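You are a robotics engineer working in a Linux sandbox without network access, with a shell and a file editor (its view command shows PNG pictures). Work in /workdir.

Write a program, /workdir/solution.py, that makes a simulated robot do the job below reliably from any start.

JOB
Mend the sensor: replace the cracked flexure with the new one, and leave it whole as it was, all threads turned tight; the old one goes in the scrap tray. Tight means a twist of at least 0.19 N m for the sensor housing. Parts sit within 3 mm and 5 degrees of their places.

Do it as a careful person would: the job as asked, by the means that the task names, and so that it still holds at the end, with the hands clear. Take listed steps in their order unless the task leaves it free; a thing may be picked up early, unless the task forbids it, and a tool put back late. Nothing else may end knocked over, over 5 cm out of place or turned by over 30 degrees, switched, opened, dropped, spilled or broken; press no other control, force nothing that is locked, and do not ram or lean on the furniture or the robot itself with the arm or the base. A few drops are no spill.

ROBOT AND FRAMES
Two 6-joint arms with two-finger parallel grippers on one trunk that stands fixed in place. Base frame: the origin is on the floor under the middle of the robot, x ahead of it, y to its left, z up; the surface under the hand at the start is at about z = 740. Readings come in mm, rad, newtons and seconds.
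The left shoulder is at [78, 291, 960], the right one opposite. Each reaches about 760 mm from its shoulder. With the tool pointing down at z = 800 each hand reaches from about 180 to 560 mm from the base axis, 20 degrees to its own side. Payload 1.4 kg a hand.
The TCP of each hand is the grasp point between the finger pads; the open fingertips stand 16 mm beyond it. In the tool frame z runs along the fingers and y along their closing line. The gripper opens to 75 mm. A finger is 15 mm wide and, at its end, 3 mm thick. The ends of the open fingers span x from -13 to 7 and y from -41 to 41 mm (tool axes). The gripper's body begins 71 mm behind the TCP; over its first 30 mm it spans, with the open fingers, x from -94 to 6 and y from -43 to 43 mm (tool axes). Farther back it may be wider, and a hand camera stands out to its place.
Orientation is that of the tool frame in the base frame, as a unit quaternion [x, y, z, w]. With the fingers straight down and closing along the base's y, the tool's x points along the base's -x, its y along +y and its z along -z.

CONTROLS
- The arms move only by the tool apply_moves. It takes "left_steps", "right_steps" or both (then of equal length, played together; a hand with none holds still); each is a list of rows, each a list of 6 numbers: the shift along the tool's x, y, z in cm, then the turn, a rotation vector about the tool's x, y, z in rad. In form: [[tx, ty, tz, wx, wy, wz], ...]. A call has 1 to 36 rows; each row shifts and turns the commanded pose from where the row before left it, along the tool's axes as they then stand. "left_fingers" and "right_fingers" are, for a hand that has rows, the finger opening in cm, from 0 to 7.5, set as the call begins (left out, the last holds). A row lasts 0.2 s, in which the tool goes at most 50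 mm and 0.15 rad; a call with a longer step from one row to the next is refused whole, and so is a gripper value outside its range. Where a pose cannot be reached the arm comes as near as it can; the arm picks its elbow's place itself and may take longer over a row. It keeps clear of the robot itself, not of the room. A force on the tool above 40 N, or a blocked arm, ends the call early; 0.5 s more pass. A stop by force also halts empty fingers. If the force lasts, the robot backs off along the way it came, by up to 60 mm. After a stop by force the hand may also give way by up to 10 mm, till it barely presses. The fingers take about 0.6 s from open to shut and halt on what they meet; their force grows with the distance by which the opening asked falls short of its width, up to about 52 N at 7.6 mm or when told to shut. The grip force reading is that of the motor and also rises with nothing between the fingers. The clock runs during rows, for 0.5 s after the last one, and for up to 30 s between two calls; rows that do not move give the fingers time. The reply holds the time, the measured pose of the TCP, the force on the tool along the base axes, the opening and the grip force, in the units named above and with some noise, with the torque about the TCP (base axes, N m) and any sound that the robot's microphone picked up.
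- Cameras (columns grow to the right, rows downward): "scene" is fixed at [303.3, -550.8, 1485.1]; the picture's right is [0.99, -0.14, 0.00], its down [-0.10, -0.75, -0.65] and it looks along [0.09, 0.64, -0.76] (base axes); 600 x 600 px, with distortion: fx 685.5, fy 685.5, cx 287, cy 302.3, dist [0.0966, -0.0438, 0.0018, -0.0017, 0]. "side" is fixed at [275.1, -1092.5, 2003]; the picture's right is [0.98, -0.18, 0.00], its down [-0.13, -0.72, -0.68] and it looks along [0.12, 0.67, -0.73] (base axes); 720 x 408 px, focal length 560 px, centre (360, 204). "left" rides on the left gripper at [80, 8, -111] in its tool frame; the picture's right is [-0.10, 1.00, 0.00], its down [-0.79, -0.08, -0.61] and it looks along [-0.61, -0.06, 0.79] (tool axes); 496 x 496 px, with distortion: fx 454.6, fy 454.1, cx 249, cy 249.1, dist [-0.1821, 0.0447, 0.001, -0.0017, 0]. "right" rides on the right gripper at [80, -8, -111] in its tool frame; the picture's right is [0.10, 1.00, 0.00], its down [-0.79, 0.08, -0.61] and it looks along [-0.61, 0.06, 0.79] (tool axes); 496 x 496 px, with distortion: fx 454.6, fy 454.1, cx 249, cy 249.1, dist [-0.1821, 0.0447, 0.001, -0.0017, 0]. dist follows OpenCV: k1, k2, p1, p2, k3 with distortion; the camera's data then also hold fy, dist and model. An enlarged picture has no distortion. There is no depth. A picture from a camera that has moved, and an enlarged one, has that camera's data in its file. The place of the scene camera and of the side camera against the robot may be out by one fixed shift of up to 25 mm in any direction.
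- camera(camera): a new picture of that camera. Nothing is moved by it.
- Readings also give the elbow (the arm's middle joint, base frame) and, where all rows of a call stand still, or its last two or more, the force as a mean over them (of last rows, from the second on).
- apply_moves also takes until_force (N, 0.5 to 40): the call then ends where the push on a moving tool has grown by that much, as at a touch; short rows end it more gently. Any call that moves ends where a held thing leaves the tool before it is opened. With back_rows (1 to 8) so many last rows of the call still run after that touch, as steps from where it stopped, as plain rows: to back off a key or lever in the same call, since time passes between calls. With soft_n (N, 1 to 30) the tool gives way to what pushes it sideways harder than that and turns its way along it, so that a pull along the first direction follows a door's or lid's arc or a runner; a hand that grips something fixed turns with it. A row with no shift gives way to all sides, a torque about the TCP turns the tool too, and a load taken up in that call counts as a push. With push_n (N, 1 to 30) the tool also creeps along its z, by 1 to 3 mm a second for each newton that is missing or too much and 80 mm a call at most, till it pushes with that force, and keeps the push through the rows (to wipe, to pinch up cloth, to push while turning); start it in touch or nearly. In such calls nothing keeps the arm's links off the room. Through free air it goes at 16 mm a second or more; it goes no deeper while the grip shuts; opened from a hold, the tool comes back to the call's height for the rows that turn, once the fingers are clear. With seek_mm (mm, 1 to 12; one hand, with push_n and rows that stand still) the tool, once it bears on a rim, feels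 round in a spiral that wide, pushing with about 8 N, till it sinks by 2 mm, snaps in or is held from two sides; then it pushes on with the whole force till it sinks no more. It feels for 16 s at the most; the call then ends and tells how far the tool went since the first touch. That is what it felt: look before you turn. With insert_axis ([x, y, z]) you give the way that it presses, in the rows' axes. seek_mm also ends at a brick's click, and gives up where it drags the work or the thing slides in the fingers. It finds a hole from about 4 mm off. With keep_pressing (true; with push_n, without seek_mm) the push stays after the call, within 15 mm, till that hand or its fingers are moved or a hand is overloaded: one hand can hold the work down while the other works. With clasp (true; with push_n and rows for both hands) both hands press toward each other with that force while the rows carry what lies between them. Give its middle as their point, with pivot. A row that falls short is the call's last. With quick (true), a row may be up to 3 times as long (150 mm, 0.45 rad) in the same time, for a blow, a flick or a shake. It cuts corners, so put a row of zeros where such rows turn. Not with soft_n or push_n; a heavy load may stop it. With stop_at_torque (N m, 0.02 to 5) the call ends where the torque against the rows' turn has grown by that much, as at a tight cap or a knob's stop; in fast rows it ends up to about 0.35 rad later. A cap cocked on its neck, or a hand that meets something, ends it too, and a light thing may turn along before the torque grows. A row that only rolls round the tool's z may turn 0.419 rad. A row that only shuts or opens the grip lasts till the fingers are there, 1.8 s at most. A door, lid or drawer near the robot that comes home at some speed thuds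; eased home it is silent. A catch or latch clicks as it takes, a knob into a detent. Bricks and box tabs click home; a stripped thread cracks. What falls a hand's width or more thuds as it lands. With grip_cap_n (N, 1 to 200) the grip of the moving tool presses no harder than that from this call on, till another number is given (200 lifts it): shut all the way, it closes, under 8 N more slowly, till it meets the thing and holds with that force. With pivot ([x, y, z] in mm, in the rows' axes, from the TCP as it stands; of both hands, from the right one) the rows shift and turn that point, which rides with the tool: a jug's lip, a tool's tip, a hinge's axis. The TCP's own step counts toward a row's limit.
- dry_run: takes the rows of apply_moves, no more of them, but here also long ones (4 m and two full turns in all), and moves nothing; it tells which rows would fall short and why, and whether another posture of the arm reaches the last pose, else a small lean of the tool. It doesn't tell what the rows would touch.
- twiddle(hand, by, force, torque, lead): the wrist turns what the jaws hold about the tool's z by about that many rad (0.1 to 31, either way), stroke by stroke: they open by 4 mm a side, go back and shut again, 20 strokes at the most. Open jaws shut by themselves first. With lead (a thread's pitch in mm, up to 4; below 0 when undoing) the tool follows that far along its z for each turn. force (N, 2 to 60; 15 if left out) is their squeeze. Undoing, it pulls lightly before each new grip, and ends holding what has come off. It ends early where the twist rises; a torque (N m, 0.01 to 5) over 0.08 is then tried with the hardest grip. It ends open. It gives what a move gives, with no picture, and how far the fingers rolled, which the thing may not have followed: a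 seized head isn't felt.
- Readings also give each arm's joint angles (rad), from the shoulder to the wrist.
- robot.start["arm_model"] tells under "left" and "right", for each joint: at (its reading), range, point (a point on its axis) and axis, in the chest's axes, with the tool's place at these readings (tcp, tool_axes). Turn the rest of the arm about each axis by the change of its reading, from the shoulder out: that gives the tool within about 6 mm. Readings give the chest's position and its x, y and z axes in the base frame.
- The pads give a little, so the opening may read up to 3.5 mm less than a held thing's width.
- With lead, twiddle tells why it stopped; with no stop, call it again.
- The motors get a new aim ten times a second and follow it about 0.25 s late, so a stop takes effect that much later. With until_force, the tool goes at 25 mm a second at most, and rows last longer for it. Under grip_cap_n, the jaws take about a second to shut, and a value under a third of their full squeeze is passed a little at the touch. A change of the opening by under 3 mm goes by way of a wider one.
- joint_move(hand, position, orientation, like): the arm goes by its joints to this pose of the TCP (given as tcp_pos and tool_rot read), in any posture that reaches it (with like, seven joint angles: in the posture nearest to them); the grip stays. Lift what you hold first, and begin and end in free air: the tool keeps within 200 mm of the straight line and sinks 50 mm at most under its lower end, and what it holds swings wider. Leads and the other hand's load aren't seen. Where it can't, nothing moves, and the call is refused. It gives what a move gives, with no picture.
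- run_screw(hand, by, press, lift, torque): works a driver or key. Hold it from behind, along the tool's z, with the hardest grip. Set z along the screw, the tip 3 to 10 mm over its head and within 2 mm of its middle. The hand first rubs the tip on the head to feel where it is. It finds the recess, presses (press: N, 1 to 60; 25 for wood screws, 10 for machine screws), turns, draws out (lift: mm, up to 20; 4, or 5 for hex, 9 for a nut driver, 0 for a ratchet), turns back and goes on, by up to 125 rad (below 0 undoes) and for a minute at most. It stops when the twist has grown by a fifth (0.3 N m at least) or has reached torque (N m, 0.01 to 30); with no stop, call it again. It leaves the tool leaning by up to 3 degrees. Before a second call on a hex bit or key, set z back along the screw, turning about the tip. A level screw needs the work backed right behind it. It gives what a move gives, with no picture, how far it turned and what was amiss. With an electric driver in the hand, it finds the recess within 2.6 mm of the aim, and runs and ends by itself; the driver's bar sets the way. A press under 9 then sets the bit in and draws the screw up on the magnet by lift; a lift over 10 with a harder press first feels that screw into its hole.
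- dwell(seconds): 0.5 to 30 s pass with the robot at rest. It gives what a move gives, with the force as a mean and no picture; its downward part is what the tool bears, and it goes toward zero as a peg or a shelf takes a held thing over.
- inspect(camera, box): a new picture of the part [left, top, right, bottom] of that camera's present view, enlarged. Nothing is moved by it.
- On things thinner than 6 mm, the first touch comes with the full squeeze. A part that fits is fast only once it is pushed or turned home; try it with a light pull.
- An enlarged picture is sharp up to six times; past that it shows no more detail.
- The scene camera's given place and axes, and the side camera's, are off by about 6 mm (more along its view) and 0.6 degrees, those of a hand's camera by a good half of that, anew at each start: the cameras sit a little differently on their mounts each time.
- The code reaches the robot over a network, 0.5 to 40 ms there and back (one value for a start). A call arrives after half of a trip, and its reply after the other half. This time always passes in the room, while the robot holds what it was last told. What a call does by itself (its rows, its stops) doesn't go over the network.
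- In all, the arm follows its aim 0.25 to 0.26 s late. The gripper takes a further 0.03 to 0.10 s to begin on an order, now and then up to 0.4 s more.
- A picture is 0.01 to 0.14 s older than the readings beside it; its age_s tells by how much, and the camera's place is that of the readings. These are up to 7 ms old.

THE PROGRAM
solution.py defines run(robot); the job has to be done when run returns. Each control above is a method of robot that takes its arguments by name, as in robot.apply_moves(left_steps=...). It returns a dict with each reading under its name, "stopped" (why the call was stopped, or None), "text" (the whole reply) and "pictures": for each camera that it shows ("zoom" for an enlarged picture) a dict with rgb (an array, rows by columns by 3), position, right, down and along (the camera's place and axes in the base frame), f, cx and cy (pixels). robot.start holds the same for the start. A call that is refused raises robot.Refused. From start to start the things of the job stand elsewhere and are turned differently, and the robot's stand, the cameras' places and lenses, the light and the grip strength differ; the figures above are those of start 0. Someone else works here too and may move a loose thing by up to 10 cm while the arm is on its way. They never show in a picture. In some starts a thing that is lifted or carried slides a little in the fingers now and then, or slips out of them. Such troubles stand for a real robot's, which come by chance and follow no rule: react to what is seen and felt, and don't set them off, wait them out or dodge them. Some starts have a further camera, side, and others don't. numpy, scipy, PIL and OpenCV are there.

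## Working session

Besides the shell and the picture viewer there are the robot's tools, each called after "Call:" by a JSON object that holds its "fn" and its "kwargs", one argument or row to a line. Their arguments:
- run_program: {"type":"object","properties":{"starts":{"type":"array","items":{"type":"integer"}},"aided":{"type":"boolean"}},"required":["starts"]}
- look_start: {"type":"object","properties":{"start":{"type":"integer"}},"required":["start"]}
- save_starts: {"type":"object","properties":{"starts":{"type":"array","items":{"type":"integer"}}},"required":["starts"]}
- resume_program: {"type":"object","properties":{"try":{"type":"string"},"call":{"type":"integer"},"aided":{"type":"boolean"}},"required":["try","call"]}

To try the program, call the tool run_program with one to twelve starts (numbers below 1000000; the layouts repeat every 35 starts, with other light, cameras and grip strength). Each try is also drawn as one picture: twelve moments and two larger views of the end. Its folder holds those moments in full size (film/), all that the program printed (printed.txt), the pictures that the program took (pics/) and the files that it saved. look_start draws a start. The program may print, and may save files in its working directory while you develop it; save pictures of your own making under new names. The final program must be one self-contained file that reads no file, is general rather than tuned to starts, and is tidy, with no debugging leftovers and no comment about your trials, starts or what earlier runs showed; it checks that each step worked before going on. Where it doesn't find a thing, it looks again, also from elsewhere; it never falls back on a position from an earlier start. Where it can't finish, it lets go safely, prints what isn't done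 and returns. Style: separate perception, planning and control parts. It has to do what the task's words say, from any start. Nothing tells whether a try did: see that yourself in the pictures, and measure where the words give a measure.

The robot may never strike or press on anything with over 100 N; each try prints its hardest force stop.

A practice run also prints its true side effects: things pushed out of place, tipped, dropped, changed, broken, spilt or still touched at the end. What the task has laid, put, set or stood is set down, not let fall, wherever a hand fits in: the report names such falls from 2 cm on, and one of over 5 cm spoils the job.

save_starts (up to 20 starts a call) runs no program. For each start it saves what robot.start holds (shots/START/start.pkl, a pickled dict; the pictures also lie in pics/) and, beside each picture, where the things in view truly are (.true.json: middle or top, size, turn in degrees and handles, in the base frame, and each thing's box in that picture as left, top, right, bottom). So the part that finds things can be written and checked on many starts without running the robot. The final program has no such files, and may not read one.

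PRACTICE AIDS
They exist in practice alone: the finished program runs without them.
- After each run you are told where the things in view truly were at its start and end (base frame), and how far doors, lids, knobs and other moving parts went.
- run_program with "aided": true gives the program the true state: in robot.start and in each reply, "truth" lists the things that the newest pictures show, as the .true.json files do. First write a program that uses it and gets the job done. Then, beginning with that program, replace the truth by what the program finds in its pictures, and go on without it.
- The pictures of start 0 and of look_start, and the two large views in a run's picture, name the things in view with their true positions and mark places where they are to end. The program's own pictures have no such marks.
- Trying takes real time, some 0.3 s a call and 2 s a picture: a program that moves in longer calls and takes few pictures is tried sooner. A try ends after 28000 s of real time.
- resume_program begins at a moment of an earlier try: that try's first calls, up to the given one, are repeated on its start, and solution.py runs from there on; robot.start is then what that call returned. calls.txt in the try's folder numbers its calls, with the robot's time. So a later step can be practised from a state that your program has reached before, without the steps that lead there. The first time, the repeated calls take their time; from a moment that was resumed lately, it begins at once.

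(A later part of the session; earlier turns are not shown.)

```bash
cd /workdir; cat src/f_scout.py; cat src/z_debug.py
```

```text
# ================================================================= moving and looking

class Worker:
    """Moves one hand at a time about the bench and keeps the bench up to date with what it sees."""

    def __init__(self, robot):
        self.robot, self.hands = robot, [Hand(robot, side) for side in ("left", "right")]
        self.planner, self.bench = Planner(self.hands), None
        self.busy, self.clues, self.last_seen = None, {}, []

    def travel(self, hand, goal, gap=None, then=()):
        """Bring the hand to goal, provided that it could go on through the poses then."""
        hand.start_afresh()
        for way in self.planner.routes(hand, goal)[:3]:
            if hand.can_follow([*way, *then]):
                hand.follow(way, gap=gap)
                return
        self.planner.failed.append((hand.side, goal))
        raise Moved(f"the {hand.side} hand has no way to where it should go")

    def rest(self, hand):
        if norm(offset(hand.pose, self.planner.home(hand))[:3]) > 60:
            self.travel(hand, self.planner.home(hand))

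    def use(self, hand):
        """Make room for this hand, and let it learn its errors if it is new to the work."""
        for other in self.hands:
            if other is not hand:
                self.rest(other)
        self.busy = hand
        for swing, pitch in ((0.0, 0.3), (0.9, 0.1), (-0.9, 0.1), (0.4, 0.0), (-0.4, 0.4)):
            if self.bench and hand.sightings < 4:
                self.look_from(hand, self.bench.base[:3, 3] + 25 * UP, 270, swing, pitch)

    # ---- one picture

    def sight(self, hand, unsure=(), picture=None):
        """A picture, with the hand's pose and its hold on its load brought up to date from it."""
        view = hand.look(picture)
        keep(view, 'sight', tool=hand.pose, held=hand.held, load=hand.load and [p.name for p in hand.load.parts], base=self.bench.base, tower=[p.name for p in self.bench.tower], gap=hand.gap)  #D
        if hand.load and not hand.blind:
            self.measure_hold(hand, view)
        if hand.load:
            view = view.without([apply(hand.pose @ hand.held, solid.hull(1.5)) for solid in hand.load.solids])
        self.register(hand, view.without(self.hulls()), unsure)
        view.place = hand.pose @ hand.mount
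        if hand.sightings:
            self.bench.bare |= bare_table(view, self.bench.base[:3, 3], Bench.HALF, Bench.STEP)
        return view

    def hulls(self, but=None):
        return [apply(pile.T, solid.hull(2)) for pile in self.bench.piles if pile.T is not None and pile is not but
                for solid in pile.solids]

    def register(self, hand, view, unsure):
        """Correct the hand's pose by the base, if that is in view."""
        base, tool, model = self.bench.base, hand.pose, base_model(self.bench.tower, unsure)
        if view.shows(view.project(apply(base, model(apply(inv(base), view.place[:3, 3]))[0]))).sum() < 60:
            show(view, 'nobase')  #D
            return
        doubt = 4 * turned(hand.pose_doubt(), base[:3, :3].T)
        fit = best_fit(view, model, base, doubt, apply(inv(base), tool[:3, 3]), enough=0.72)
        if hand.sightings < 3 and not fit.holds(0.7, 130):
            fit = find_base(view, self.bench.tower, yaw_of(base) + np.array([-0.12, 0, 0.12]), unsure)
            if not (fit and fit.holds(0.65, 120)):
                show(view, 'basemiss', fit)  #D
                return
            fit = Fit(view, model, fit.T, doubt, NARROW, apply(inv(fit.T), tool[:3, 3]))
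        note('  base', fit.share, fit.count); show(view, 'base', fit)  #D
        if fit.holds(0.58, 50):
            hand.learn(base @ inv(fit.T) @ tool, 9 * turned(fit.cov, base[:3, :3]))

    def measure_hold(self, hand, view):
        pile, guess = hand.load, hand.pose @ hand.held
        axes = rot(yaw_of(hand.pose) * UP)
        fit = fit_pile(view, pile, guess, turned(spread(0.4, 0.3, 1.5, 0.008, 0.02, 0.03), axes), tries=1)
        for slide in range(0, int(pile.height - pile.foot.tip), 8):
            if fit.share < 0.7:
                other = fit_pile(view, pile, raised(guess, -slide), turned(spread(4, 1.5, 6, 0.04, 0.15, 0.15), axes))
                fit = other if other.merit > 1.4 * fit.merit else fit
        note('  hold', pile.name, fit.share, fit.count, offset(hand.held, inv(hand.pose) @ fit.T) * DEG)  #D
        if not fit.holds(0.5, 40):
            show(view, 'holdmiss', fit); keep(view, 'holdmiss', guess=guess, parts=[p.name for p in pile.parts])  #D
            raise Trouble(f"the {pile.name} is not seen in the fingers")
        hand.held = inv(hand.pose) @ fit.T
        show(view, 'held', fit)  #D

    def observe(self, view, pile, reach=0.0):
        """Bring the pile's pose up to date; it may have been moved by up to reach. Tells whether it was seen."""
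        view, guess, screens = view.without(self.hulls(pile)), pile.T, screens_of(pile, pile.depth)
        fit = fit_pile(view, pile, guess, spread(3, 3, 2.5, 0.02, 0.02, 0.08), screens, 3)
        if pile.foot in (OLD, NEW) and not pile.depth:
            fit = best_of([fit, fit_pile(view, pile, spun(fit.T, np.pi / 2), spread(1, 1, 1, 0.02, 0.02, 0.03), tries=0)])
        if fit.share < 0.72:
            fit = best_of([fit, fit_pile(view, pile, guess, spread(5, 5, 5, 0.12, 0.12, 0.15), screens, 12)])
        if reach and not fit.holds(0.6, 40):
            fit = find_pile(view, pile, guess[:3, 3], reach, yaw_of(guess)) or fit
        note('  observe', pile.name, fit.share, fit.count, offset(guess, fit.T) * DEG, truth_of(self.robot, pile, fit.T))  #D
        show(view, 'observe', fit)  #D
        if fit.holds(0.6, 40):
            pile.T = fit.T
        else: keep(view, 'obsmiss', guess=guess, parts=[p.name for p in pile.parts])  #D
        return fit.holds(0.6, 40)

    def observe_site(self, view, kind):
        """Bring the pose of the tray or the spares board up to date. Tells whether it was seen."""
        bench = self.bench
        fit = (fit_tray if kind == "tray" else fit_spares)(view.without(self.hulls()), getattr(bench, kind))
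        note('  site', kind, fit.share, fit.count, offset(getattr(bench, kind), fit.T) * DEG); show(view, kind, fit)  #D
        if fit.holds(0.6, 35):
            setattr(bench, kind, levelled(fit.T, [*SOCKET.xy, SOCKET.high] if kind == "spares" else [0, 0, 0]))
        return fit.holds(0.6, 35)

    # ---- searching

    def find_sensor(self):
        """Pin the work frame to the sensor's base."""
        def base_in(hand, picture=None):
            view = hand.look(picture)
            fit = find_base(view, AS_FOUND, np.arange(24) * np.pi / 24)
            note('find base', hand.side, fit and (fit.share, fit.count, fit.T[:3, 3])); show(view, 'find', fit)  #D
            return [np.r_[fit.T[:2, 3], wrap(yaw_of(fit.T), np.pi)]] if fit and fit.holds(0.65, 120) else []

        pictures = [(hand, self.robot.start["pictures"][hand.side]) for hand in self.hands]
        found = [place for hand, picture in pictures for place in base_in(hand, picture)]
        for y, x, hand in itertools.product((40, 180, -100), (400, 500, 300), self.hands):
            if found:
                break
            self.use(hand)
            if self.reach_viewpoint(hand, np.array([x, y, TABLE]), 370):
                found, pictures = base_in(hand), []
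        if not found:
            raise Trouble("the sensor was not found")
        x, y, _ = np.mean(found, 0)
        yaw = found[0][2] + np.mean([wrap(place[2] - found[0][2], np.pi) for place in found])
        self.bench = self.planner.bench = Bench(upright([x, y, TABLE], yaw))
        for hand, picture in pictures:
            self.gather(hand, self.sight(hand, picture=picture))

    def reach_viewpoint(self, hand, target, distance, swing=0.0, pitch=0.15):
        goal, cost = self.planner.viewpoint(hand, target, distance, swing, pitch)
        note('viewpoint', hand.side, target, cost, goal[:3, 3])  #D
        try:
            if cost < HOPELESS:
                self.travel(hand, goal, None if hand.load else 75)
        except Moved:
            return False
        return cost < HOPELESS

    def look_from(self, hand, target, distance, swing=0.0, pitch=0.15):
        """Look at a place and note clues to all that is missing."""
        if self.reach_viewpoint(hand, target, distance, swing, pitch):
            view = self.sight(hand)
            self.gather(hand, view)
            return view

    def look_at(self, target, distance, swing=0.0, pitch=0.15):
        """The same with the hand that is best placed for it; a hand that holds something stays in use."""
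        hands = [hand for hand in self.hands if hand.load] or self.hands
        hand = min(hands, key=lambda h: self.planner.viewpoint(h, target, distance, swing, pitch)[1] + 3 * (h is not self.busy))
        self.use(hand)
        return self.look_from(hand, target, distance, swing, pitch)

    def missing(self):
        return [*(pile for pile in self.bench.piles if pile.T is None),
                *(kind for kind in ("tray", "spares") if getattr(self.bench, kind) is None)]

    def must_search(self):
        """Lost parts wait while a hand is full, or while something lies astray that may cover them."""
        wait = self.bench.astray() or any(hand.load for hand in self.hands)
        return any(not (wait and isinstance(thing, Pile)) for thing in self.missing())

    def gather(self, hand, view):
        """Note where missing things seem to be."""
        if not hand.sightings:
            return
        middle, tower = view.aim_at(TABLE), apply(self.bench.base, Cylinder(30, 12, 82).hull())
        for thing in self.missing():
            if thing == "tray":
                T, score = match_patch(view, "red", (55, 55), TABLE + 12, middle, 260)
            elif thing == "spares":
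                T, score = match_patch(view, "green", SPARES.high[:2], TABLE + SPARES.top, middle, 260)
            else:
                fits = [*self.at_hints(view, thing), find_pile(view.without([tower, *self.hulls()]), thing, middle, 260)]
                fit = best_of([fit for fit in fits if fit and self.bench.on_table(fit.T[:3, 3])])
                T, score = (fit.T, fit.share - 0.15) if fit and fit.count > 30 else (None, 0)
                show(view, 'clue', fit)  #D
            note('  clue', getattr(thing, 'name', thing), score, None if T is None else T[:3, 3])  #D
            if score > 0.25:
                self.clues.setdefault(thing, []).append((score, T))

    def at_hints(self, view, pile):
        """Fits of a lost pile in, or on the mouth of, the site that it came from or was meant for."""
        view = view.without(self.hulls())
        for site in pile.hints:
            for rise in {0, site.depth * pile.foot.pinned}:
                doubt = spread(4, 4, 8, 0.1, 0.1, 0.1)
                fit = fit_pile(view, pile, raised(site.T, rise), doubt, screens_of(pile, site.depth))
                if fit.T[2, 3] > site.T[2, 3] - 7 and colours_match(view, pile, fit.T):
                    yield fit

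    def confirm(self, thing, T, swing):
        """Take a closer look at a clue."""
        bench, is_pile = self.bench, isinstance(thing, Pile)
        view = self.look_at(T[:3, 3], 210 if is_pile else 270, swing)
        if view is None:
            return
        if is_pile:
            in_socket = thing.foot is STYLUS and lean_of(T) < 0.3
            depths = [site.mouth - T[2, 3] for site in thing.hints if apart(site.T, T) < 25]
            thing.T, thing.depth = T, max([(SOCKET.high - SOCKET.low) * in_socket, *depths])
            if not (self.observe(view, thing, 40) and colours_match(view.without(self.hulls(thing)), thing, thing.T)):
                thing.T = None
        elif thing == "tray":
            bench.tray = match_patch(view, "red", (55, 55), TABLE + 12, T[:3, 3], 70)[0]
            if not self.observe_site(view, "tray"):
                bench.tray = None
        else:
            board, score = match_patch(view, "green", SPARES.high[:2], TABLE + SPARES.top, T[:3, 3], 70)
            fit = best_of([fit_spares(view.without(self.hulls()), spun(board, turn)) for turn in (0, np.pi)])
            note('  board', score, board[:3, 3], 'socket', fit.share, fit.count, fit.T[:3, 3]); show(view, 'socket', fit)  #D
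            if score > 0.3 and fit.holds(0.6, 70):
                bench.spares = levelled(fit.T, [*SOCKET.xy, SOCKET.high])

    def follow_clues(self, swing, least):
        for thing in self.missing():
            for _ in range(3):
                clues = sorted(self.clues.pop(thing, []), key=lambda clue: -clue[0])
                if thing not in self.missing() or not clues or clues[0][0] < least:
                    self.clues[thing] = clues if thing in self.missing() else []
                    break
                self.confirm(thing, clues[0][1], swing)
                self.clues[thing] = [clue for clue in self.clues.get(thing, []) + clues if apart(clue[1], clues[0][1]) > 30]

    def search(self):
        """Look round, first where things were last seen, until there is something to go on with."""
        around = [(-130, 0), (-90, -190), (-90, 190), (70, -170), (70, 170), (110, 0), (-190, -230), (-190, 230)]
        places = [*self.last_seen[::-1][:2], *(self.bench.base[:3, 3] + [x, y, 0] for x, y in around)]
        for swing, distance in ((0.0, 340), (0.8, 280), (-0.8, 280)):
            for place in places:
                self.follow_clues(swing, 0.42)
                if not self.must_search():
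                    return
                self.look_at(np.r_[max(place[0], 230), place[1], TABLE], distance, swing)
            self.follow_clues(swing, 0.0)
        if self.must_search():
            raise Trouble("not found: " + ", ".join(getattr(thing, "name", thing) for thing in self.missing()))


import pickle, os, time
np.set_printoptions(precision=2, suppress=True, linewidth=200)
CALLS = [0]; CLOCK = [0]; DEG = np.array([1, 1, 1, 57.3, 57.3, 57.3]); RESUME = None; T0 = time.time(); SHOWN = [0]
def note(*a):
    with open('log.txt', 'a') as f: f.write(f'[{CALLS[0]} {CLOCK[0]:.0f}s {time.time() - T0:.0f}] ' + ' '.join(f'{x:.2f}' if isinstance(x, (float, np.floating)) else str(x) for x in a).replace('np.float64', '').replace('array', '') + '\n')
def trace(h, aims, options):
    r = h.reply
    extra = [l for l in r.get('text', '').split('\n') if not l.startswith(('time_s', 'left_', 'right_', 'chest', 'left joints', 'right joints', 'truth', 'stops so far', 'stopped in'))]
    with open('trace.txt', 'a') as f:
        f.write(f"[{CALLS[0]} {CLOCK[0]:.0f}s] {h.side[0]} n={len(aims)} {' '.join(f'{k[-7:]}={v:.2g}' for k, v in options.items())} p={h.pose[:3,3].round(1)} lag={(offset(h.aim,h.reading)*DEG).round(1)} yaw={np.degrees(yaw_of(h.pose)):.0f} F={r[h.side+'_force']} T={r[h.side+'_torque']} gap={h.gap} {(r.get('stopped') or '')[:110]} {' | '.join(extra)}\n")
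    if any(extra) : note('  TEXT', ' | '.join(extra)[:300])
class Counted:
    def __init__(s, robot):
        s._r = robot; s.start = robot.start; s.Refused = robot.Refused; s.truth = {}; s.eat(robot.start)
    def eat(s, r):
        for t in r.get('truth') or []:
            if 'centre' in t: s.truth[t['name']] = t
    def __getattr__(s, n):
        def f(**k):
            CALLS[0] += 1; r = getattr(s._r, n)(**k); CLOCK[0] = r.get('time_s', CLOCK[0]); s.eat(r)
            return r
        return f
def truth_of(robot, pile, T, fresh=False):
    if not robot.truth: return ''
    if fresh: robot.camera(camera='scene')
    t = robot.truth.get({'housing': 'sensor housing'}.get(pile.foot.name, pile.foot.name)); S = robot.truth.get('_base')
    if t is None: return ''
    return f"TRUTH {t['centre']} yaw {t['yaw']} tilt {t['tilt']}" + ('' if T is None else f" mine {apply(T, pile.foot.height / 2 * UP).round(1)} yaw {np.degrees(yaw_of(T)):.0f} lean {np.degrees(lean_of(T)):.1f}")
def snapshot(robot, tag):
    r = robot.camera(camera='scene'); show(View(r['pictures']['scene']), tag)
    note('SNAP', [(n, t['centre'], t['tilt']) for n, t in robot.truth.items() if any(k in n for k in ('flex', 'brass', 'gauge', 'pressure', 'housing', 'stylus'))])
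def show(view, tag, *fits):
    os.makedirs('dbg', exist_ok=True); SHOWN[0] += 1
    im = cv2.resize((255 * (view.rgb[:, :, ::-1] / 255.) ** 0.7).astype(np.uint8), None, fx=1.5, fy=1.5, interpolation=cv2.INTER_CUBIC)
    for f in fits:
        if f is None or not hasattr(f, 'points'): continue
        for (u, v), g in zip(view.project(apply(f.T, f.points)), f.good):
            cv2.circle(im, (int(((u + .5) * 1.5 - .5) * 16), int(((v + .5) * 1.5 - .5) * 16)), 13, (0, 255, 0) if g else (0, 0, 255), -1, cv2.LINE_AA, 4)
    cv2.imwrite(f'dbg/{CALLS[0]:04d}_{SHOWN[0]:03d}_{tag}.jpg', im, [1, 85])
def keep(view, tag, **more):
    os.makedirs('views', exist_ok=True); d = dict(view.__dict__); d.pop('image')
    for k in ('rgb', 'blocked'): d[k] = cv2.imencode('.png', d[k])[1]
    pickle.dump((d, more), open(f'views/{CALLS[0]:04d}_{tag}.pkl', 'wb'))
def kept(path):
    d, more = pickle.load(open(path, 'rb')); v = View.__new__(View); v.__dict__.update(d)
    v.rgb, v.blocked = cv2.imdecode(d['rgb'], -1), cv2.imdecode(d['blocked'], -1)
    v.image = balanced(cv2.GaussianBlur(np.sqrt(v.rgb.astype(np.float32) / 255), (0, 0), 0.7)); return v, more
PARTS = dict(OLD=OLD, NEW=NEW, SPACER=SPACER, GAUGE=GAUGE, CLAMP=CLAMP, HOUSING=HOUSING, STYLUS=STYLUS)
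class _P(pickle.Pickler):
    def persistent_id(s, o):
        if isinstance(o, Counted): return 'robot'
        if isinstance(o, Part): return [k for k, p in PARTS.items() if p is o][0]
        if isinstance(o, type) and globals().get(o.__name__) is o and o.__module__ == Counted.__module__: return o.__name__
def checkpoint(state, tag):
    os.makedirs('states', exist_ok=True)
    for h in state.hands: h.reply = None
    with open(f'states/{tag}.pkl', 'wb') as f: _P(f).dump((CALLS[0], state))
def restore(robot, path):
    class U(pickle.Unpickler):
        def persistent_load(s, k): return robot if k == 'robot' else globals()[k]
    CALLS[0], state = U(open(path, 'rb')).load(); return state
def resumed(robot):
    job = restore(robot, RESUME)
    for h in job.hands:
        if h.side + '_tcp_pos' in robot.start: h.read(robot.start)
    return job

INJECT = {}; SEEN = {}
def inject(job, hand, goal):
    name = hand.load.foot.name; SEEN[name] = SEEN.get(name, 0) + 1
    plan = INJECT[int(abs(job.robot.start['left_tcp_pos'][0]) * 10) % len(INJECT)] if INJECT else {}
    if (name, SEEN[name]) not in plan: return
    rng = np.random.default_rng(int(abs(goal[0, 3]) * 1000)); hand.start_afresh()
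    aims = hand.aims(job.planner.routes(hand, goal)[0]); k = int(len(aims) * rng.uniform(*plan[name, SEEN[name]]))
    pile, gap = hand.load, hand.gap
    hand.play(aims[:max(k, 1)]); hand.load = None
    note('INJECT', name, hand.pose[:3, 3])
    try: hand.play(aims[k:k + 3], gap + 5); hand.play([hand.aim] * 5); hand.close(25)
    finally: hand.load = pile
    raise Trouble('injected drop')
```

```bash
cd /workdir; cat src/g_job.py
```

```text
# ======================================================================== handling

GRIP, TURNING_GRIP, HARD_GRIP = 25, 28, 45  # N
TIGHT = 0.33  # N m as read: the twist asked for, the joints' friction and a reserve
NUDGES = [(0, 0), (0, 0), (1.6, 0), (-1.6, 0), (0, 1.6), (0, -1.6)]


class Fitter(Worker):
    """Takes, carries, sets down and screws the sensor's parts."""

    def grip(self, hand, pile, force):
        hand.close(force)
        if abs(hand.gap - pile.width + 0.8) > 2.5:
            gap = hand.gap
            hand.open(pile.opening)
            raise Trouble(f"the fingers shut to {gap:.0f} mm, not on the {pile.name}")

    def approach(self, hand, pile, grasp, unsure=()):
        """Bring the open fingers round a pile, looking at it on the way."""
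        planned, fitted = pile.T, pile not in self.bench.piles
        self.travel(hand, backed(planned @ grasp, FAR), pile.opening, [planned @ grasp])
        for back in (NEAR, 0.0, None):
            view = self.sight(hand, unsure)
            if not fitted and not self.observe(view, pile, 130 if back else 0):
                if back is not None:
                    self.lose(pile)
                    raise Moved(f"the {pile.name} is not where it was")
            change = offset(planned, pile.T)
            if norm(change[:3]) > 15 or norm(change[3:]) > 0.2:
                raise Moved(f"the {pile.name} lies otherwise than was thought")
            if back is not None:
                hand.make_up()
                if hand.go(backed(pile.T @ grasp, back), 10 if back else 5, until_force=12):
                    hand.go(backed(hand.pose, 20))
                    raise Trouble(f"the fingers met something on the way to the {pile.name}")
        hand.settle(pile.T @ grasp, 1.0)
        note('at grasp', offset(pile.T @ grasp, hand.pose) * DEG)  #D

    def lose(self, pile):
        """Count each part of a pile as missing; of the hints, those near its last place stay."""
        bench, hints = self.bench, [site for site in pile.hints if apart(site.T, pile.T) < 50]
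        bench.piles = [other for other in bench.piles if other is not pile]
        bench.bare &= bench.away_from(pile.T[:3, 3]) > 200
        self.last_seen.append(pile.T[:3, 3])
        for part in pile.parts[::-1]:
            rise = part.seat - pile.foot.seat
            sites = [Site(site.kind, raised(site.T, rise), max(0, site.depth - rise)) for site in hints]
            bench.piles.append(Pile([part], None, hints=sites, fallen=True))

    def lift(self, hand, pile):
        """Take the gripped pile out of what it sits in."""
        bench = self.bench
        hand.load, hand.held = pile, centred(inv(hand.pose) @ pile.T, pile)
        pile.hints, pile.fallen, pile.misses = [Site("origin", pile.T, pile.depth)], False, 0
        bench.tower = [part for part in bench.tower if part not in pile.parts]
        bench.piles = [other for other in bench.piles if other is not pile]
        top = hand.pose[2, 3] + pile.depth + 17
        for _ in range(4):
            if not hand.shift(top - hand.pose[2, 3], 5, until_force=15):
                self.sight(hand)
                return
            hand.aim = displaced(hand.aim, offset(hand.aim, hand.reading) * [1, 1, 0, 0, 0, 0])
        raise Trouble(f"the {pile.name} does not come free")

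    def fetch(self, hand, pile, grasp):
        self.use(hand)
        self.approach(hand, pile, grasp)
        self.grip(hand, pile, GRIP)
        self.lift(hand, pile)

    def lower(self, hand, tool, beyond):
        """Go down towards the pose tool until the load bears. Returns how high over it that was."""
        for force in (8, 10, 13, 13, 13):
            before = hand.pose[2, 3]
            touched = hand.go(raised(tool, -beyond), 3, until_force=force)
            height = hand.pose[2, 3] - tool[2, 3]
            if not touched or height < 3 or (before - hand.pose[2, 3] < 2 and force > 10):
                break
        note('lowered', height, offset(tool, hand.pose) * DEG)  #D
        return height

    def bring(self, hand, site, turn):
        """Carry the load to its site and lower it until it rests there."""
        pile, snug, planned = hand.load, site.kind in ("base", "spares"), site.T

        def tool(height, nudge=(0, 0)):
            return pose([*nudge, height]) @ spun(site.T, turn) @ inv(hand.held)

        def look():
            view = self.sight(hand)
            if site.kind in ("tray", "spares"):
                if not self.observe_site(view, site.kind):
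                    self.last_seen.append(site.T[:3, 3])
                    setattr(self.bench, site.kind, None)
                    raise Moved(f"the {site.kind} is not where it was")
                site.T = self.bench.site(site.kind).T
                if apart(site.T, planned) > 20:
                    raise Moved(f"the {site.kind} lies otherwise than was thought")
            hand.make_up()

        pile.hints.append(Site(site.kind, spun(site.T, turn), site.depth))
        inject(self, hand, backed(tool(site.depth + 12), 18))  #D
        self.travel(hand, backed(tool(site.depth + 12), 18), then=[tool(site.depth + 5), tool(0)])
        look()
        for nudge in NUDGES if snug else NUDGES[:1]:
            hand.go(tool(site.depth + 12, nudge), 8)
            if snug:
                look()
                hand.go(tool(site.depth + 4, nudge), 4)
                hand.settle(tool(site.depth + 4, nudge), height=False)
                if self.robot.truth: self.robot.camera(camera='scene'); note('over site', truth_of(self.robot, pile, hand.pose @ hand.held), offset(tool(site.depth + 4, nudge), hand.pose) * DEG)  #D
            height = self.lower(hand, tool(0, nudge), 7 if snug else 12)
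            if height < (4.5 if snug else 7):
                return
            hand.shift(site.depth + 20 - height, 5)
        self.planner.failed.append((hand.side, tool(0)))
        pile.misses += 1
        raise Trouble(f"the {pile.name} does not go down into its place")

    def release(self, hand, depth):
        """Open the fingers where the load now rests."""
        pile, hand.load = hand.load, None
        pile.T, pile.depth = hand.pose @ hand.held, depth
        self.bench.piles.append(pile)
        hand.open(pile.opening)

    def put(self, hand, site, turn):
        """Set the load down in its site, and see that it stays there."""
        pile = hand.load
        self.bring(hand, site, turn)
        self.release(hand, site.depth)
        hand.go(backed(hand.pose, 45))
        if not self.observe(self.sight(hand), pile):
            self.lose(pile)
            raise Trouble(f"the {pile.name} is not seen where it was put")

    # ---- the housing's thread

    def turner(self, hand, pitch, yaw):
        """The tool's pose round the housing, as far as that is now unscrewed."""
        height = HOUSING.seat + np.clip(self.bench.unscrewed * LEAD, 0, THREAD_LENGTH)
        return pose(self.bench.base[:3, 3] + height * UP) @ grasp_of(HOUSING, yaw, pitch)

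    def swing(self, hand, pitch, yaw, push=0.0, held=True, **options):
        """Turn the tool round the housing to this yaw. Tells whether the twist asked for stopped it."""
        bench = self.bench
        start = yaw + wrap(yaw_of(hand.pose) - yaw) if abs(wrap(yaw_of(hand.pose) - yaw)) < 1 else self.unwound(hand)
        turns = np.linspace(0, yaw - start, int(abs(yaw - start) / 0.135) + 2)[1:]
        hand.trim = np.zeros(6)
        stopped = hand.follow([raised(self.turner(hand, pitch, start + turn), held * turn * LEAD - push) for turn in turns],
                              **options)
        if held:
            bench.unscrewed += (self.unwound(hand) if stopped else yaw) - start
        return stopped

    def unwound(self, hand):
        bearing = hand.chain.bearing(self.bench.base[:3, 3])
        return bearing + wrap(yaw_of(hand.pose) - bearing)

    def regrip(self, hand, pitch, yaw, force, look=True):
        """Let go of the housing, turn the open fingers back to this yaw and take it again."""
        hand.open(75)
        self.swing(hand, pitch, yaw, held=False)
        if look:
            self.sight(hand, [HOUSING])
        hand.settle(self.turner(hand, pitch, yaw), 1.5)
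        self.grip(hand, Pile([HOUSING], None), force)

    def reach_housing(self, hand, pitch, start, end):
        """Bring the open fingers round the housing, having seen the base from both ends of the stroke."""
        self.use(hand)
        for yaw in (end, (start + end) / 2):
            self.travel(hand, backed(self.turner(hand, pitch, yaw), FAR - 15), 75)
            self.sight(hand, [HOUSING] * (not self.bench.tight))
        grasp = grasp_of(HOUSING, start, pitch)
        pile = Pile([HOUSING], self.turner(hand, pitch, start) @ inv(grasp))
        self.approach(hand, pile, grasp, [HOUSING] * (not self.bench.tight))
        return pile

    def unscrew(self):
        """Turn the housing to the left until a light pull frees it, then lift it off."""
        bench, full = self.bench, THREAD_LENGTH / LEAD
        hand, pitch, low, high = self.planner.choose_arc(self.hands, self.busy)
        pile = self.reach_housing(hand, pitch, low, high)
        self.grip(hand, pile, HARD_GRIP if bench.tight else TURNING_GRIP)
        bench.tight = False
        for stroke in range(24):
            nearly = bench.unscrewed + high - low > full - 2
            self.swing(hand, pitch, high, -2.5 * nearly, **({"stop_at_torque": 0.3} if nearly else {}))
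            note('stroke', bench.unscrewed, hand.twist, truth_of(self.robot, pile, None, True))  #D
            if nearly:
                start = hand.pose[2, 3]
                hand.shift(13, 3, until_force=12)
                note('pull', hand.pose[2, 3] - start)  #D
                if hand.pose[2, 3] - start > 6:
                    pile.T = hand.pose @ inv(grasp_of(HOUSING, yaw_of(hand.pose), pitch))
                    pile.depth = TABLE + PIN_TOP - pile.T[2, 3]
                    return self.lift(hand, pile)
                hand.go(self.turner(hand, pitch, self.unwound(hand)))
            if bench.unscrewed > full + 12:
                break
            self.regrip(hand, pitch, low, TURNING_GRIP, stroke < 2)
        hand.open(75)
        raise Trouble("the housing does not come off its thread")

    def start_thread(self, hand):
        """Set the held housing on its thread, with the wrist wound back for the first stroke."""
        bench, site = self.bench, self.bench.seat(HOUSING)
        _, pitch, low, high = self.planner.choose_arc([hand], hand)
        turn = self.planner.choose_site(hand, [site], (low + high) / 2)[1]
        if turn is None:
            raise Trouble("the housing cannot be brought to the base as it is held")
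        self.bring(hand, site, turn)
        self.release(hand, site.depth)
        bench.tower.append(bench.piles.pop().foot)
        bench.unscrewed, bench.tight = THREAD_LENGTH / LEAD, False

    def screw(self):
        """Turn the housing to the right until it seats, then on until the twist shows it tight."""
        bench = self.bench
        hand, pitch, low, high = self.planner.choose_arc(self.hands, self.busy)
        pile = self.reach_housing(hand, pitch, high, low)
        self.grip(hand, pile, TURNING_GRIP)
        for stroke in range(24):
            stopped = self.swing(hand, pitch, low, 2.0 * (stroke < 2), stop_at_torque=0.22)
            note('stroke', bench.unscrewed, hand.twist, stopped, truth_of(self.robot, pile, None, True))  #D
            if stopped and self.tighten(hand, pitch, low, high):
                hand.open(75)
                return self.check_seat(hand)
            if bench.unscrewed < -12:
                break
            self.regrip(hand, pitch, high, TURNING_GRIP, stroke < 2)
        hand.open(75)
        raise Trouble("the housing does not get tight")

    def check_seat(self, hand):
        """See that the tight housing has come all the way down; if not, take it off for a new start."""
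        bench, pile = self.bench, Pile([HOUSING], raised(self.bench.base, HOUSING.seat))
        hand.go(backed(hand.pose, FAR))
        seen = self.observe(self.sight(hand, [HOUSING]), pile)
        high = pile.T[2, 3] - TABLE - HOUSING.seat
        note('housing seat', seen, high, np.degrees(lean_of(pile.T)), bench.unscrewed)  #D
        if seen and high > 3.0 and bench.unscrewed > 6:
            self.unscrew()
            raise Trouble("the housing jammed before it was home")
        bench.unscrewed, bench.tight = 0.0, True

    def tighten(self, hand, pitch, low, high):
        """Turn on against the resistance that was met. Tells whether the twist stays high enough."""
        if self.unwound(hand) < low + 0.7:
            self.regrip(hand, pitch, (low + high) / 2, TURNING_GRIP, False)
        twists = []
        for _ in range(3):
            self.swing(hand, pitch, self.unwound(hand) - 0.22)
            twists.append(hand.twist)
        note('tighten', twists, truth_of(self.robot, Pile([HOUSING], None), None, True))  #D
        return min(twists[1:]) > TIGHT


def centred(held, pile):
    """The pose of a pile in the tool's frame, with its middle drawn onto the fingers' middle."""
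    return pose([0, -apply(held, (pile.foot.tip + 5) * UP)[1], 0]) @ held


# ============================================================================= job

MAX_STEPS, MAX_TROUBLES = 120, 14


class Job(Fitter):
    """Works from the state of the bench towards the mended sensor, one checked step at a time."""

    def sites_for(self, pile):
        """Where a pile should go now; none if it is to wait on the table."""
        bench = self.bench
        if pile.foot is OLD:
            return [bench.site("tray")]
        due = OLD not in bench.tower and pile.foot is MENDED[len(bench.tower)] and pile.misses < 2
        due &= not any(other is not pile and apart(other.T, bench.base) < 60 for other in bench.astray())
        due &= bench.tight or HOUSING not in bench.tower
        return [bench.seat(pile.foot)] if due else [bench.site("spares")] if pile.foot is STYLUS else []

    def spots(self):
        """Free spots on the table; the hand looks round for more while there are none."""
        for x, y in ((-120, 90), (-120, -90), (90, -90), (90, 90)):
            spots = self.bench.free_spots()
            if spots and spots[0].price < 3.5:
                break
            self.look_at(self.bench.base[:3, 3] + [x, y, 0], 300)
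        return self.bench.free_spots()

    def take(self, pile):
        """Pick up a pile or, if it is hemmed in, one that stands in its way."""
        near = [other for other in self.bench.piles if other is not pile and other.T is not None
                and apart(other.T, pile.T) < 120 and not self.sites_for(other)]
        for wanted in [pile, *sorted(near, key=lambda other: apart(other.T, pile.T))]:
            hand, grasp = self.planner.choose_grasp(wanted, self.sites_for(wanted), self.busy)
            if hand is None:
                hand, grasp = self.planner.choose_grasp(wanted, self.spots(), self.busy)
            if hand:
                return self.fetch(hand, wanted, grasp)
        if pile in self.bench.piles:
            self.lose(pile)
        raise Trouble(f"no hand can take the {pile.name}")

    def place(self, hand):
        """Bring the load to where it belongs or, failing that, to a free spot on the table."""
        bench, pile = self.bench, hand.load
        site, turn = self.planner.choose_site(hand, self.sites_for(pile))
        if site is None and pile.foot is STYLUS:
            site, turn = self.planner.choose_site(hand, [bench.site("spares")])
        if site is None:
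            site, turn = self.planner.choose_site(hand, self.spots())
        if site is None:
            raise Trouble(f"there is no room for the {pile.name}")
        if site.kind == "base" and pile.foot is HOUSING:
            return self.start_thread(hand)
        self.put(hand, site, turn)
        if site.kind == "base":
            miss = offset(site.T, pile.T)
            note('seated', pile.name, miss * DEG)  #D
            if norm(miss[:2]) > 3 or abs(miss[2]) > 4.5 or lean_of(pile.T) > 0.07:
                raise Trouble(f"the {pile.name} does not sit right")
            bench.piles.remove(pile)
            bench.tower += pile.parts
        elif pile.misses > 1 and len(pile.parts) > 1:
            self.lose(pile)  # its rings may have shifted on each other, so they go on one by one
        pile.misses = 0

    def take_off_top(self):
        bench = self.bench
        top, new, socket = bench.tower[-1], bench.pile_of(NEW), bench.site("spares")
        if top is HOUSING:
            self.spots()
            return self.unscrew()
        if top is STYLUS and self.planner.hems_in(Pile([STYLUS], socket.T), new):
            return self.take(new)
        parts = [top] if top in (STYLUS, OLD) else bench.tower[1:]
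        site = bench.seat(parts[0])
        self.take(Pile(parts, site.T, site.depth))

    def scrapped(self):
        pile, tray = self.bench.pile_of(OLD), self.bench.tray
        if pile is None or pile.T is None or tray is None:
            return False
        return np.abs(apply(inv(tray), pile.T[:3, 3])[:2]).max() < 32 and pile.T[2, 3] < TABLE + TRAY_FLOOR + 8

    def step(self):
        """Do what comes next. Tells whether anything was left to do."""
        bench, holder = self.bench, next((hand for hand in self.hands if hand.load), None)
        if self.must_search():
            self.search()
        elif holder:
            self.place(holder)
        elif bench.astray():
            self.take(bench.astray()[0])
        elif OLD in bench.tower:
            self.take_off_top()
        elif not self.scrapped():
            self.take(bench.pile_of(OLD))
        elif HOUSING in bench.tower and not bench.tight:
            self.screw()
        elif bench.tower != MENDED:
            self.take(bench.pile_of(MENDED[len(bench.tower)]))
        else:
            return False
        return True

    def recover(self):
        """After a failed step: see whether each load is still in the fingers, and how."""
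        for hand in self.hands:
            if hand.load:
                snapshot(self.robot, 'recover')  #D
                try:
                    hand.play([hand.aim] * 3)
                    if hand.gap > 3:
                        self.sight(hand)
                        continue
                except Trouble:
                    pass
                self.let_go(hand)
                snapshot(self.robot, 'lost')  #D

    def let_go(self, hand):
        """Count the load as missing. What is still in the fingers is set down by feel on a free spot."""
        pile = hand.load
        pile.T = hand.pose @ hand.held
        self.lose(pile)
        if hand.gap > 3:
            hand.held, hand.blind = inv(hand.pose) @ raised(pile.T, pile.foot.tip - pile.height), True
            try:
                site, turn = self.planner.choose_site(hand, self.spots())
                if site:
                    self.travel(hand, raised(spun(site.T, turn), 15) @ inv(hand.held))
            except Trouble as trouble:
                print(f"The {pile.name} is set down where it is: {trouble}.")
            hand.load, hand.blind = None, False
            self.lower(hand, at_height(hand.pose, TABLE + 14), 0)
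            self.last_seen.append(hand.pose[:3, 3])
        hand.load = None
        hand.open(pile.opening)
        hand.go(backed(hand.pose, 50))

    def undone(self):
        """What is still missing of the job, in words."""
        if self.bench is None or OLD in self.bench.tower:
            return ["the cracked flexure is still in the sensor"]
        left = [f"the {part.name} is not fitted" for part in MENDED if part not in self.bench.tower]
        left += ["the housing is not tight"] * (not self.bench.tight)
        return left + ["the cracked flexure is not in the scrap tray"] * (not self.scrapped())

    def work(self):
        if not self.bench:  #D
            self.find_sensor()  #D
        self.find_sensor()  #F
        troubles = 0
        for _ in range(MAX_STEPS):
            try:
                note('=== STEP', [p.name for p in self.bench.tower], [(p.name, None if p.T is None else p.T[:3, 3].round(1)) for p in self.bench.piles], [h.load and h.load.name for h in self.hands]); checkpoint(self, CALLS[0])  #D
                if not self.step():
                    return
            except Trouble as trouble:
                print(f"Trying again: {trouble}.")
                note('!!! TROUBLE', trouble)  #D
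                troubles += 1
                if troubles > MAX_TROUBLES:
                    raise
                self.recover()
        raise Trouble("too many steps")

    def withdraw(self):
        for hand in self.hands:
            try:
                if hand.load:
                    self.let_go(hand)
                self.rest(hand)
            except Trouble as trouble:
                print(f"The {hand.side} hand stays where it is: {trouble}.")


def run(robot):
    robot = Counted(robot)  #D
    job = Job(robot) if not RESUME else resumed(robot)  #D
    job = Job(robot)  #F
    try:
        job.work()
        print("The sensor is mended and the cracked flexure lies in the scrap tray.")
    except Trouble as trouble:
        print(f"Given up: {trouble}. Not done: {'; '.join(job.undone())}.")
    job.withdraw()
    note('END')  #D
```

```bash
cd /workdir; cat dev/lg.sh dev/tr.sh dev/ed.py dev/lib.py; W=230 dev/lg.sh 023_start41 | grep -n -E "STEP|TROUBLE|INJECT|SNAP" | cut -c1-330 | head -40
```

```text
#!/bin/bash
# lg.sh run_start [from] [to]
awk -v a=${2:-0} -v b=${3:-99999} '{n=substr($1,2)+0; if (n>=a && n<=b) print}' /workdir/runs/$1/log.txt | grep -v -E "learn|mount|clue|  base|head pan|viewpoint|SNAP" | sed -e 's/brass spacer + gauge board + pressure ring/STACK/g' -e "s/ [0-9]*s [0-9]*\]/]/" -e "s/cracked flexure/OLD/g; s/new flexure/NEW/g; s/brass spacer/S/g; s/gauge board/G/g; s/pressure ring/C/g; s/  */ /g" -e "s/'cracked flexure', 'brass spacer', 'gauge board', 'pressure ring'/OLD+3/" | cut -c1-${W:-210}
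#!/bin/bash
awk -v a=${2:-0} -v b=${3:-99999} '{n=substr($1,2)+0; if (n>=a && n<=b) print}' /workdir/runs/$1/trace.txt | sed -e 's/stopped in row/row/' -e 's/the force on the tool changed by as much as was asked.*/TOUCH/' | cut -c1-${W:-230}
A,B,C,D,E,F,G,Z=['/workdir/src/'+n+'.py' for n in ('a_geometry','b_parts','c_vision','d_control','e_planning','f_scout','g_job','z_debug')]
def sub(f,a,b,n=1):
    s=open(f).read(); assert s.count(a)>=1,(f,a); assert n==0 or s.count(a)==1,('many',f,a); open(f,'w').write(s.replace(a,b))
def between(f,a,b,new):
    s=open(f).read(); i=s.index(a); j=s.index(b,i+1); open(f,'w').write(s[:i]+new+s[j:])
import glob,sys,time,json
for _f in sorted(glob.glob('/workdir/src/*.py')): exec(compile(''.join(l if not l.rstrip().endswith('#F') else '\n' for l in open(_f)),_f,'exec'))
def draw(view,fits,k=1.5):
    im=cv2.resize((255*(view.rgb[:,:,::-1]/255.)**0.7).astype(np.uint8),None,fx=k,fy=k,interpolation=cv2.INTER_CUBIC)
    for f in fits:
        if f is None or not hasattr(f,'points'): continue
        for (u,v),g in zip(view.project(apply(f.T,f.points)),f.good):
            cv2.circle(im,(int(((u+.5)*k-.5)*16),int(((v+.5)*k-.5)*16)),13,(0,255,0) if g else (0,0,255),-1,cv2.LINE_AA,4)
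    return im
def sheet(ims,n,S,out='/tmp/m.png'):
    ims=[cv2.resize(i,(S,S),interpolation=cv2.INTER_AREA) for i in ims]
    while len(ims)%n: ims.append(np.zeros((S,S,3),np.uint8))
    cv2.imwrite(out,np.vstack([np.hstack(ims[i:i+n]) for i in range(0,len(ims),n)]))
3:[0] === STEP ['OLD', 'S', 'G', 'C', 'housing', 'stylus'] [('NEW', None)] [None, None]
7:[20] === STEP ['OLD', 'S', 'G', 'C', 'housing', 'stylus'] [('NEW', ([276.9, -93.8, 741.5]))] [None, None]
12:[42] === STEP ['OLD', 'S', 'G', 'C', 'housing'] [('NEW', ([276.9, -93.8, 741.5]))] [None, 'stylus']
21:[55] === STEP ['OLD', 'S', 'G', 'C', 'housing'] [('NEW', ([276.9, -93.8, 741.5])), ('stylus', ([ 419.6, -187.5, 748.4]))] [None, None]
33:[110] === STEP ['OLD', 'S', 'G', 'C'] [('NEW', ([276.9, -93.8, 741.5])), ('stylus', ([ 419.6, -187.5, 748.4]))] [None, 'housing']
39:[118] === STEP ['OLD', 'S', 'G', 'C'] [('NEW', ([276.9, -93.8, 741.5])), ('stylus', ([ 419.6, -187.5, 748.4])), ('housing', ([298.7, 2.9, 740.6]))] [None, None]
44:[129] === STEP ['OLD'] [('NEW', ([276.9, -93.8, 741.5])), ('stylus', ([ 419.6, -187.5, 748.4])), ('housing', ([298.7, 2.9, 740.6]))] [None, 'STACK']
47:[130] INJECT S [369.69 47.61 823.34]
48:[133] !!! TROUBLE injected drop
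50:[136] === STEP ['OLD'] [('NEW', ([276.9, -93.8, 741.5])), ('stylus', ([ 419.6, -187.5, 748.4])), ('housing', ([298.7, 2.9, 740.6]))] [None, 'STACK']
56:[144] !!! TROUBLE the STACK is not seen where it was put
57:[144] === STEP ['OLD'] [('NEW', ([276.9, -93.8, 741.5])), ('stylus', ([ 419.6, -187.5, 748.4])), ('housing', ([298.7, 2.9, 740.6])), ('C', None), ('G', None), ('S', None)] [None, None]
60:[153] === STEP ['OLD'] [('NEW', ([276.9, -93.8, 741.5])), ('stylus', ([ 419.6, -187.5, 748.4])), ('housing', ([298.7, 2.9, 740.6])), ('C', ([334.6, 126.7, 741.3])), ('G', ([355.4, 71.8, 750.5])), ('S', None)] [None, None]
68:[164] === STEP ['OLD'] [('NEW', ([276.9, -93.8, 741.5])), ('stylus', ([ 419.6, -187.5, 748.4])), ('housing', ([298.7, 2.9, 740.6])), ('C', ([334.6, 126.7, 741.3])), ('S', None)] [None, 'G']
73:[172] !!! TROUBLE the G does not go down into its place
75:[175] === STEP ['OLD'] [('NEW', ([276.9, -93.8, 741.5])), ('stylus', ([ 419.6, -187.5, 748.4])), ('housing', ([298.7, 2.9, 740.6])), ('C', ([334.6, 126.7, 741.3])), ('S', None)] [None, 'G']
80:[183] !!! TROUBLE the G does not go down into its place
82:[186] === STEP ['OLD'] [('NEW', ([276.9, -93.8, 741.5])), ('stylus', ([ 419.6, -187.5, 748.4])), ('housing', ([298.7, 2.9, 740.6])), ('C', ([334.6, 126.7, 741.3])), ('S', None)] [None, 'G']
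87:[194] !!! TROUBLE the G does not go down into its place
89:[197] === STEP ['OLD'] [('NEW', ([276.9, -93.8, 741.5])), ('stylus', ([ 419.6, -187.5, 748.4])), ('housing', ([298.7, 2.9, 740.6])), ('C', ([334.6, 126.7, 741.3])), ('S', None)] [None, 'G']
94:[205] !!! TROUBLE the G does not go down into its place
96:[208] === STEP ['OLD'] [('NEW', ([276.9, -93.8, 741.5])), ('stylus', ([ 419.6, -187.5, 748.4])), ('housing', ([298.7, 2.9, 740.6])), ('C', ([334.6, 126.7, 741.3])), ('S', None)] [None, 'G']
101:[216] !!! TROUBLE the G does not go down into its place
103:[219] === STEP ['OLD'] [('NEW', ([276.9, -93.8, 741.5])), ('stylus', ([ 419.6, -187.5, 748.4])), ('housing', ([298.7, 2.9, 740.6])), ('C', ([334.6, 126.7, 741.3])), ('S', None)] [None, 'G']
108:[227] !!! TROUBLE the G does not go down into its place
110:[230] === STEP ['OLD'] [('NEW', ([276.9, -93.8, 741.5])), ('stylus', ([ 419.6, -187.5, 748.4])), ('housing', ([298.7, 2.9, 740.6])), ('C', ([334.6, 126.7, 741.3])), ('S', None)] [None, 'G']
115:[238] !!! TROUBLE the G does not go down into its place
117:[241] === STEP ['OLD'] [('NEW', ([276.9, -93.8, 741.5])), ('stylus', ([ 419.6, -187.5, 748.4])), ('housing', ([298.7, 2.9, 740.6])), ('C', ([334.6, 126.7, 741.3])), ('S', None)] [None, 'G']
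122:[249] !!! TROUBLE the G does not go down into its place
124:[252] === STEP ['OLD'] [('NEW', ([276.9, -93.8, 741.5])), ('stylus', ([ 419.6, -187.5, 748.4])), ('housing', ([298.7, 2.9, 740.6])), ('C', ([334.6, 126.7, 741.3])), ('S', None)] [None, 'G']
129:[260] !!! TROUBLE the G does not go down into its place
131:[263] === STEP ['OLD'] [('NEW', ([276.9, -93.8, 741.5])), ('stylus', ([ 419.6, -187.5, 748.4])), ('housing', ([298.7, 2.9, 740.6])), ('C', ([334.6, 126.7, 741.3])), ('S', None)] [None, 'G']
136:[271] !!! TROUBLE the G does not go down into its place
138:[274] === STEP ['OLD'] [('NEW', ([276.9, -93.8, 741.5])), ('stylus', ([ 419.6, -187.5, 748.4])), ('housing', ([298.7, 2.9, 740.6])), ('C', ([334.6, 126.7, 741.3])), ('S', None)] [None, 'G']
143:[282] !!! TROUBLE the G does not go down into its place
145:[285] === STEP ['OLD'] [('NEW', ([276.9, -93.8, 741.5])), ('stylus', ([ 419.6, -187.5, 748.4])), ('housing', ([298.7, 2.9, 740.6])), ('C', ([334.6, 126.7, 741.3])), ('S', None)] [None, 'G']
150:[293] !!! TROUBLE the G does not go down into its place
152:[296] === STEP ['OLD'] [('NEW', ([276.9, -93.8, 741.5])), ('stylus', ([ 419.6, -187.5, 748.4])), ('housing', ([298.7, 2.9, 740.6])), ('C', ([334.6, 126.7, 741.3])), ('S', None)] [None, 'G']
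157:[304] !!! TROUBLE the G does not go down into its place
```

```bash
cd /workdir; W=260 dev/lg.sh 023_start41 129 175; grep SNAP runs/023_start41/log.txt | head -3 | cut -c1-420; ls runs/023_start41/dbg | awk -F_ '$1>=129 && $1<=172' | tr '\n' ' '
```

```text
[129] hold STACK 0.80 139 [-0.27 -0.11 -1. 0.08 -0.41 -0.22]
[129] === STEP ['OLD'] [('NEW', ([276.9, -93.8, 741.5])), ('stylus', ([ 419.6, -187.5, 748.4])), ('housing', ([298.7, 2.9, 740.6]))] [None, 'STACK']
[129] site STACK 100.00 None
[129] site STACK 1.42 ('table', ([347.06, 98.46, 740. ]), (0.0))
[130] INJECT S [369.69 47.61 823.34]
[133] !!! TROUBLE injected drop
[136] hold STACK 0.52 164 [ 4.88 0.09 30.76 0.13 -1.25 1.88]
[136] === STEP ['OLD'] [('NEW', ([276.9, -93.8, 741.5])), ('stylus', ([ 419.6, -187.5, 748.4])), ('housing', ([298.7, 2.9, 740.6]))] [None, 'STACK']
[136] site STACK 100.00 None
[136] site STACK 1.42 ('table', ([347.06, 98.46, 740. ]), (0.0))
[139] hold STACK 0.51 166 [ 0.34 -0.04 -0.37 0.18 0.19 0.28]
[141] lowered 0.92 [-0.84 -0.97 0.92 -0.28 -0.02 -0.2 ]
[144] observe STACK 0.21 77 [ 7.17 -6.45 -2.06 -1.42 -3.91 2.66] TRUTH [356.0, 80.0, 745.0] yaw -89.0 tilt 0 mine [353.1 90.9 743.8] yaw 2 lean 4.3
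[144] !!! TROUBLE the STACK is not seen where it was put
[144] === STEP ['OLD'] [('NEW', ([276.9, -93.8, 741.5])), ('stylus', ([ 419.6, -187.5, 748.4])), ('housing', ([298.7, 2.9, 740.6])), ('C', None), ('G', None), ('S', None)] [None, None]
[150] observe C 0.83 159 [-1.87 1.1 0.07 1.5 -0.03 1.81] TRUTH [336.0, 133.0, 745.0] yaw -86.0 tilt 0 mine [334.7 126.6 746.5] yaw 3 lean 1.4
[153] observe G 0.83 169 [ 1.52 -0.67 -0.54 0.69 0.61 0.01] TRUTH [356.0, 80.0, 756.0] yaw -89.0 tilt 0 mine [355.5 71.7 756.5] yaw -1 lean 1.2
[153] === STEP ['OLD'] [('NEW', ([276.9, -93.8, 741.5])), ('stylus', ([ 419.6, -187.5, 748.4])), ('housing', ([298.7, 2.9, 740.6])), ('C', ([334.6, 126.7, 741.3])), ('G', ([355.4, 71.8, 750.5])), ('S', None)] [None, None]
[153] grasp G 100.00 None None
[153] grasp G 3.02 right 11.46
[156] observe G 0.82 174 [-0.07 0.08 -0.35 -0.51 -0.12 0.11] TRUTH [356.0, 80.0, 756.0] yaw -89.0 tilt 0 mine [355.4 71.8 756.1] yaw -1 lean 0.8
[158] observe G 0.79 168 [ 0.13 0.21 -0.56 0.44 -0.45 -0.21] TRUTH [356.0, 80.0, 756.0] yaw -89.0 tilt 0 mine [355.5 72. 755.6] yaw -1 lean 0.9
[160] observe G 0.81 170 [-0.27 0.76 -0.58 -0.18 -0.83 -0.35] TRUTH [356.0, 80.0, 756.0] yaw -89.0 tilt 0 mine [355.1 72.8 755. ] yaw -1 lean 0.9
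[161] at grasp [-0.5 0.29 -0.16 0.17 0.42 0.08]
[164] hold G 0.79 140 [-0.02 -0.03 0.08 -0.09 -0.49 -0.13]
[164] === STEP ['OLD'] [('NEW', ([276.9, -93.8, 741.5])), ('stylus', ([ 419.6, -187.5, 748.4])), ('housing', ([298.7, 2.9, 740.6])), ('C', ([334.6, 126.7, 741.3])), ('S', None)] [None, 'G']
[164] site G 100.00 None
[164] site G 2.73 ('table', ([ 527.06, -111.54, 740. ]), (0.0))
[167] hold G 0.83 147 [-0.03 -0.04 -0. 0.06 -0.11 -0.3 ]
[171] lowered 9.48 [-0.75 0.66 9.48 -0.1 0.43 0.46]
[172] !!! TROUBLE the G does not go down into its place
[175] hold G 0.80 143 [-0.14 0.04 0.04 -0.1 -1.67 -0.09]
[175] === STEP ['OLD'] [('NEW', ([276.9, -93.8, 741.5])), ('stylus', ([ 419.6, -187.5, 748.4])), ('housing', ([298.7, 2.9, 740.6])), ('C', ([334.6, 126.7, 741.3])), ('S', None)] [None, 'G']
[175] site G 100.00 None
[175] site G 3.31 ('table', ([ 527.06, -111.54, 740. ]), (5.410520681182422))
[134 245s 488] SNAP [('new flexure', [283.0, -84.0, 746.0], 0), ('stylus', [429.0, -175.0, 791.0], 0), ('sensor housing', [302.0, 9.0, 769.0], 0), ('gauge board', [356.0, 80.0, 756.0], 0), ('pressure ring', [351.0, 92.0, 768.0], 0), ('brass spacer', [356.0, 80.0, 745.0], 0), ('cracked flexure', [425.0, -10.0, 778.0], 0)]
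[173 310s 609] SNAP [('new flexure', [283.0, -84.0, 746.0], 0), ('stylus', [429.0, -175.0, 791.0], 0), ('sensor housing', [302.0, 9.0, 769.0], 0), ('gauge board', [532.0, -96.0, 762.0], 0), ('pressure ring', [336.0, 132.0, 745.0], 0), ('brass spacer', [532.0, -96.0, 751.0], 0), ('cracked flexure', [425.0, -10.0, 778.0], 0)]
[184 322s 633] SNAP [('new flexure', [283.0, -84.0, 746.0], 0), ('stylus', [429.0, -175.0, 791.0], 0), ('sensor housing', [302.0, 9.0, 769.0], 0), ('gauge board', [533.0, -96.0, 764.0], 0), ('pressure ring', [336.0, 132.0, 745.0], 0), ('brass spacer', [533.0, -96.0, 753.0], 0), ('cracked flexure', [425.0, -10.0, 778.0], 0)]
0129_052_held.jpg 0129_053_base.jpg 0134_054_recover.jpg 0136_055_held.jpg 0136_056_base.jpg 0139_057_held.jpg 0139_058_base.jpg 0144_059_base.jpg 0144_060_observe.jpg 0147_061_base.jpg 0147_062_clue.jpg 0147_063_clue.jpg 0147_064_clue.jpg 0150_065_nobase.jpg 0150_066_clue.jpg 0150_067_clue.jpg 0150_068_clue.jpg 0150_069_observe.jpg 0153_070_base.jpg 0153_071_clue.jpg 0153_072_clue.jpg 0153_073_observe.jpg 0156_074_base.jpg 0156_075_observe.jpg 0158_076_base.jpg 0158_077_observe.jpg 0160_078_nobase.jpg 0160_079_observe.jpg 0164_080_held.jpg 0164_081_base.jpg 0167_082_held.jpg 0167_083_nobase.jpg 
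```

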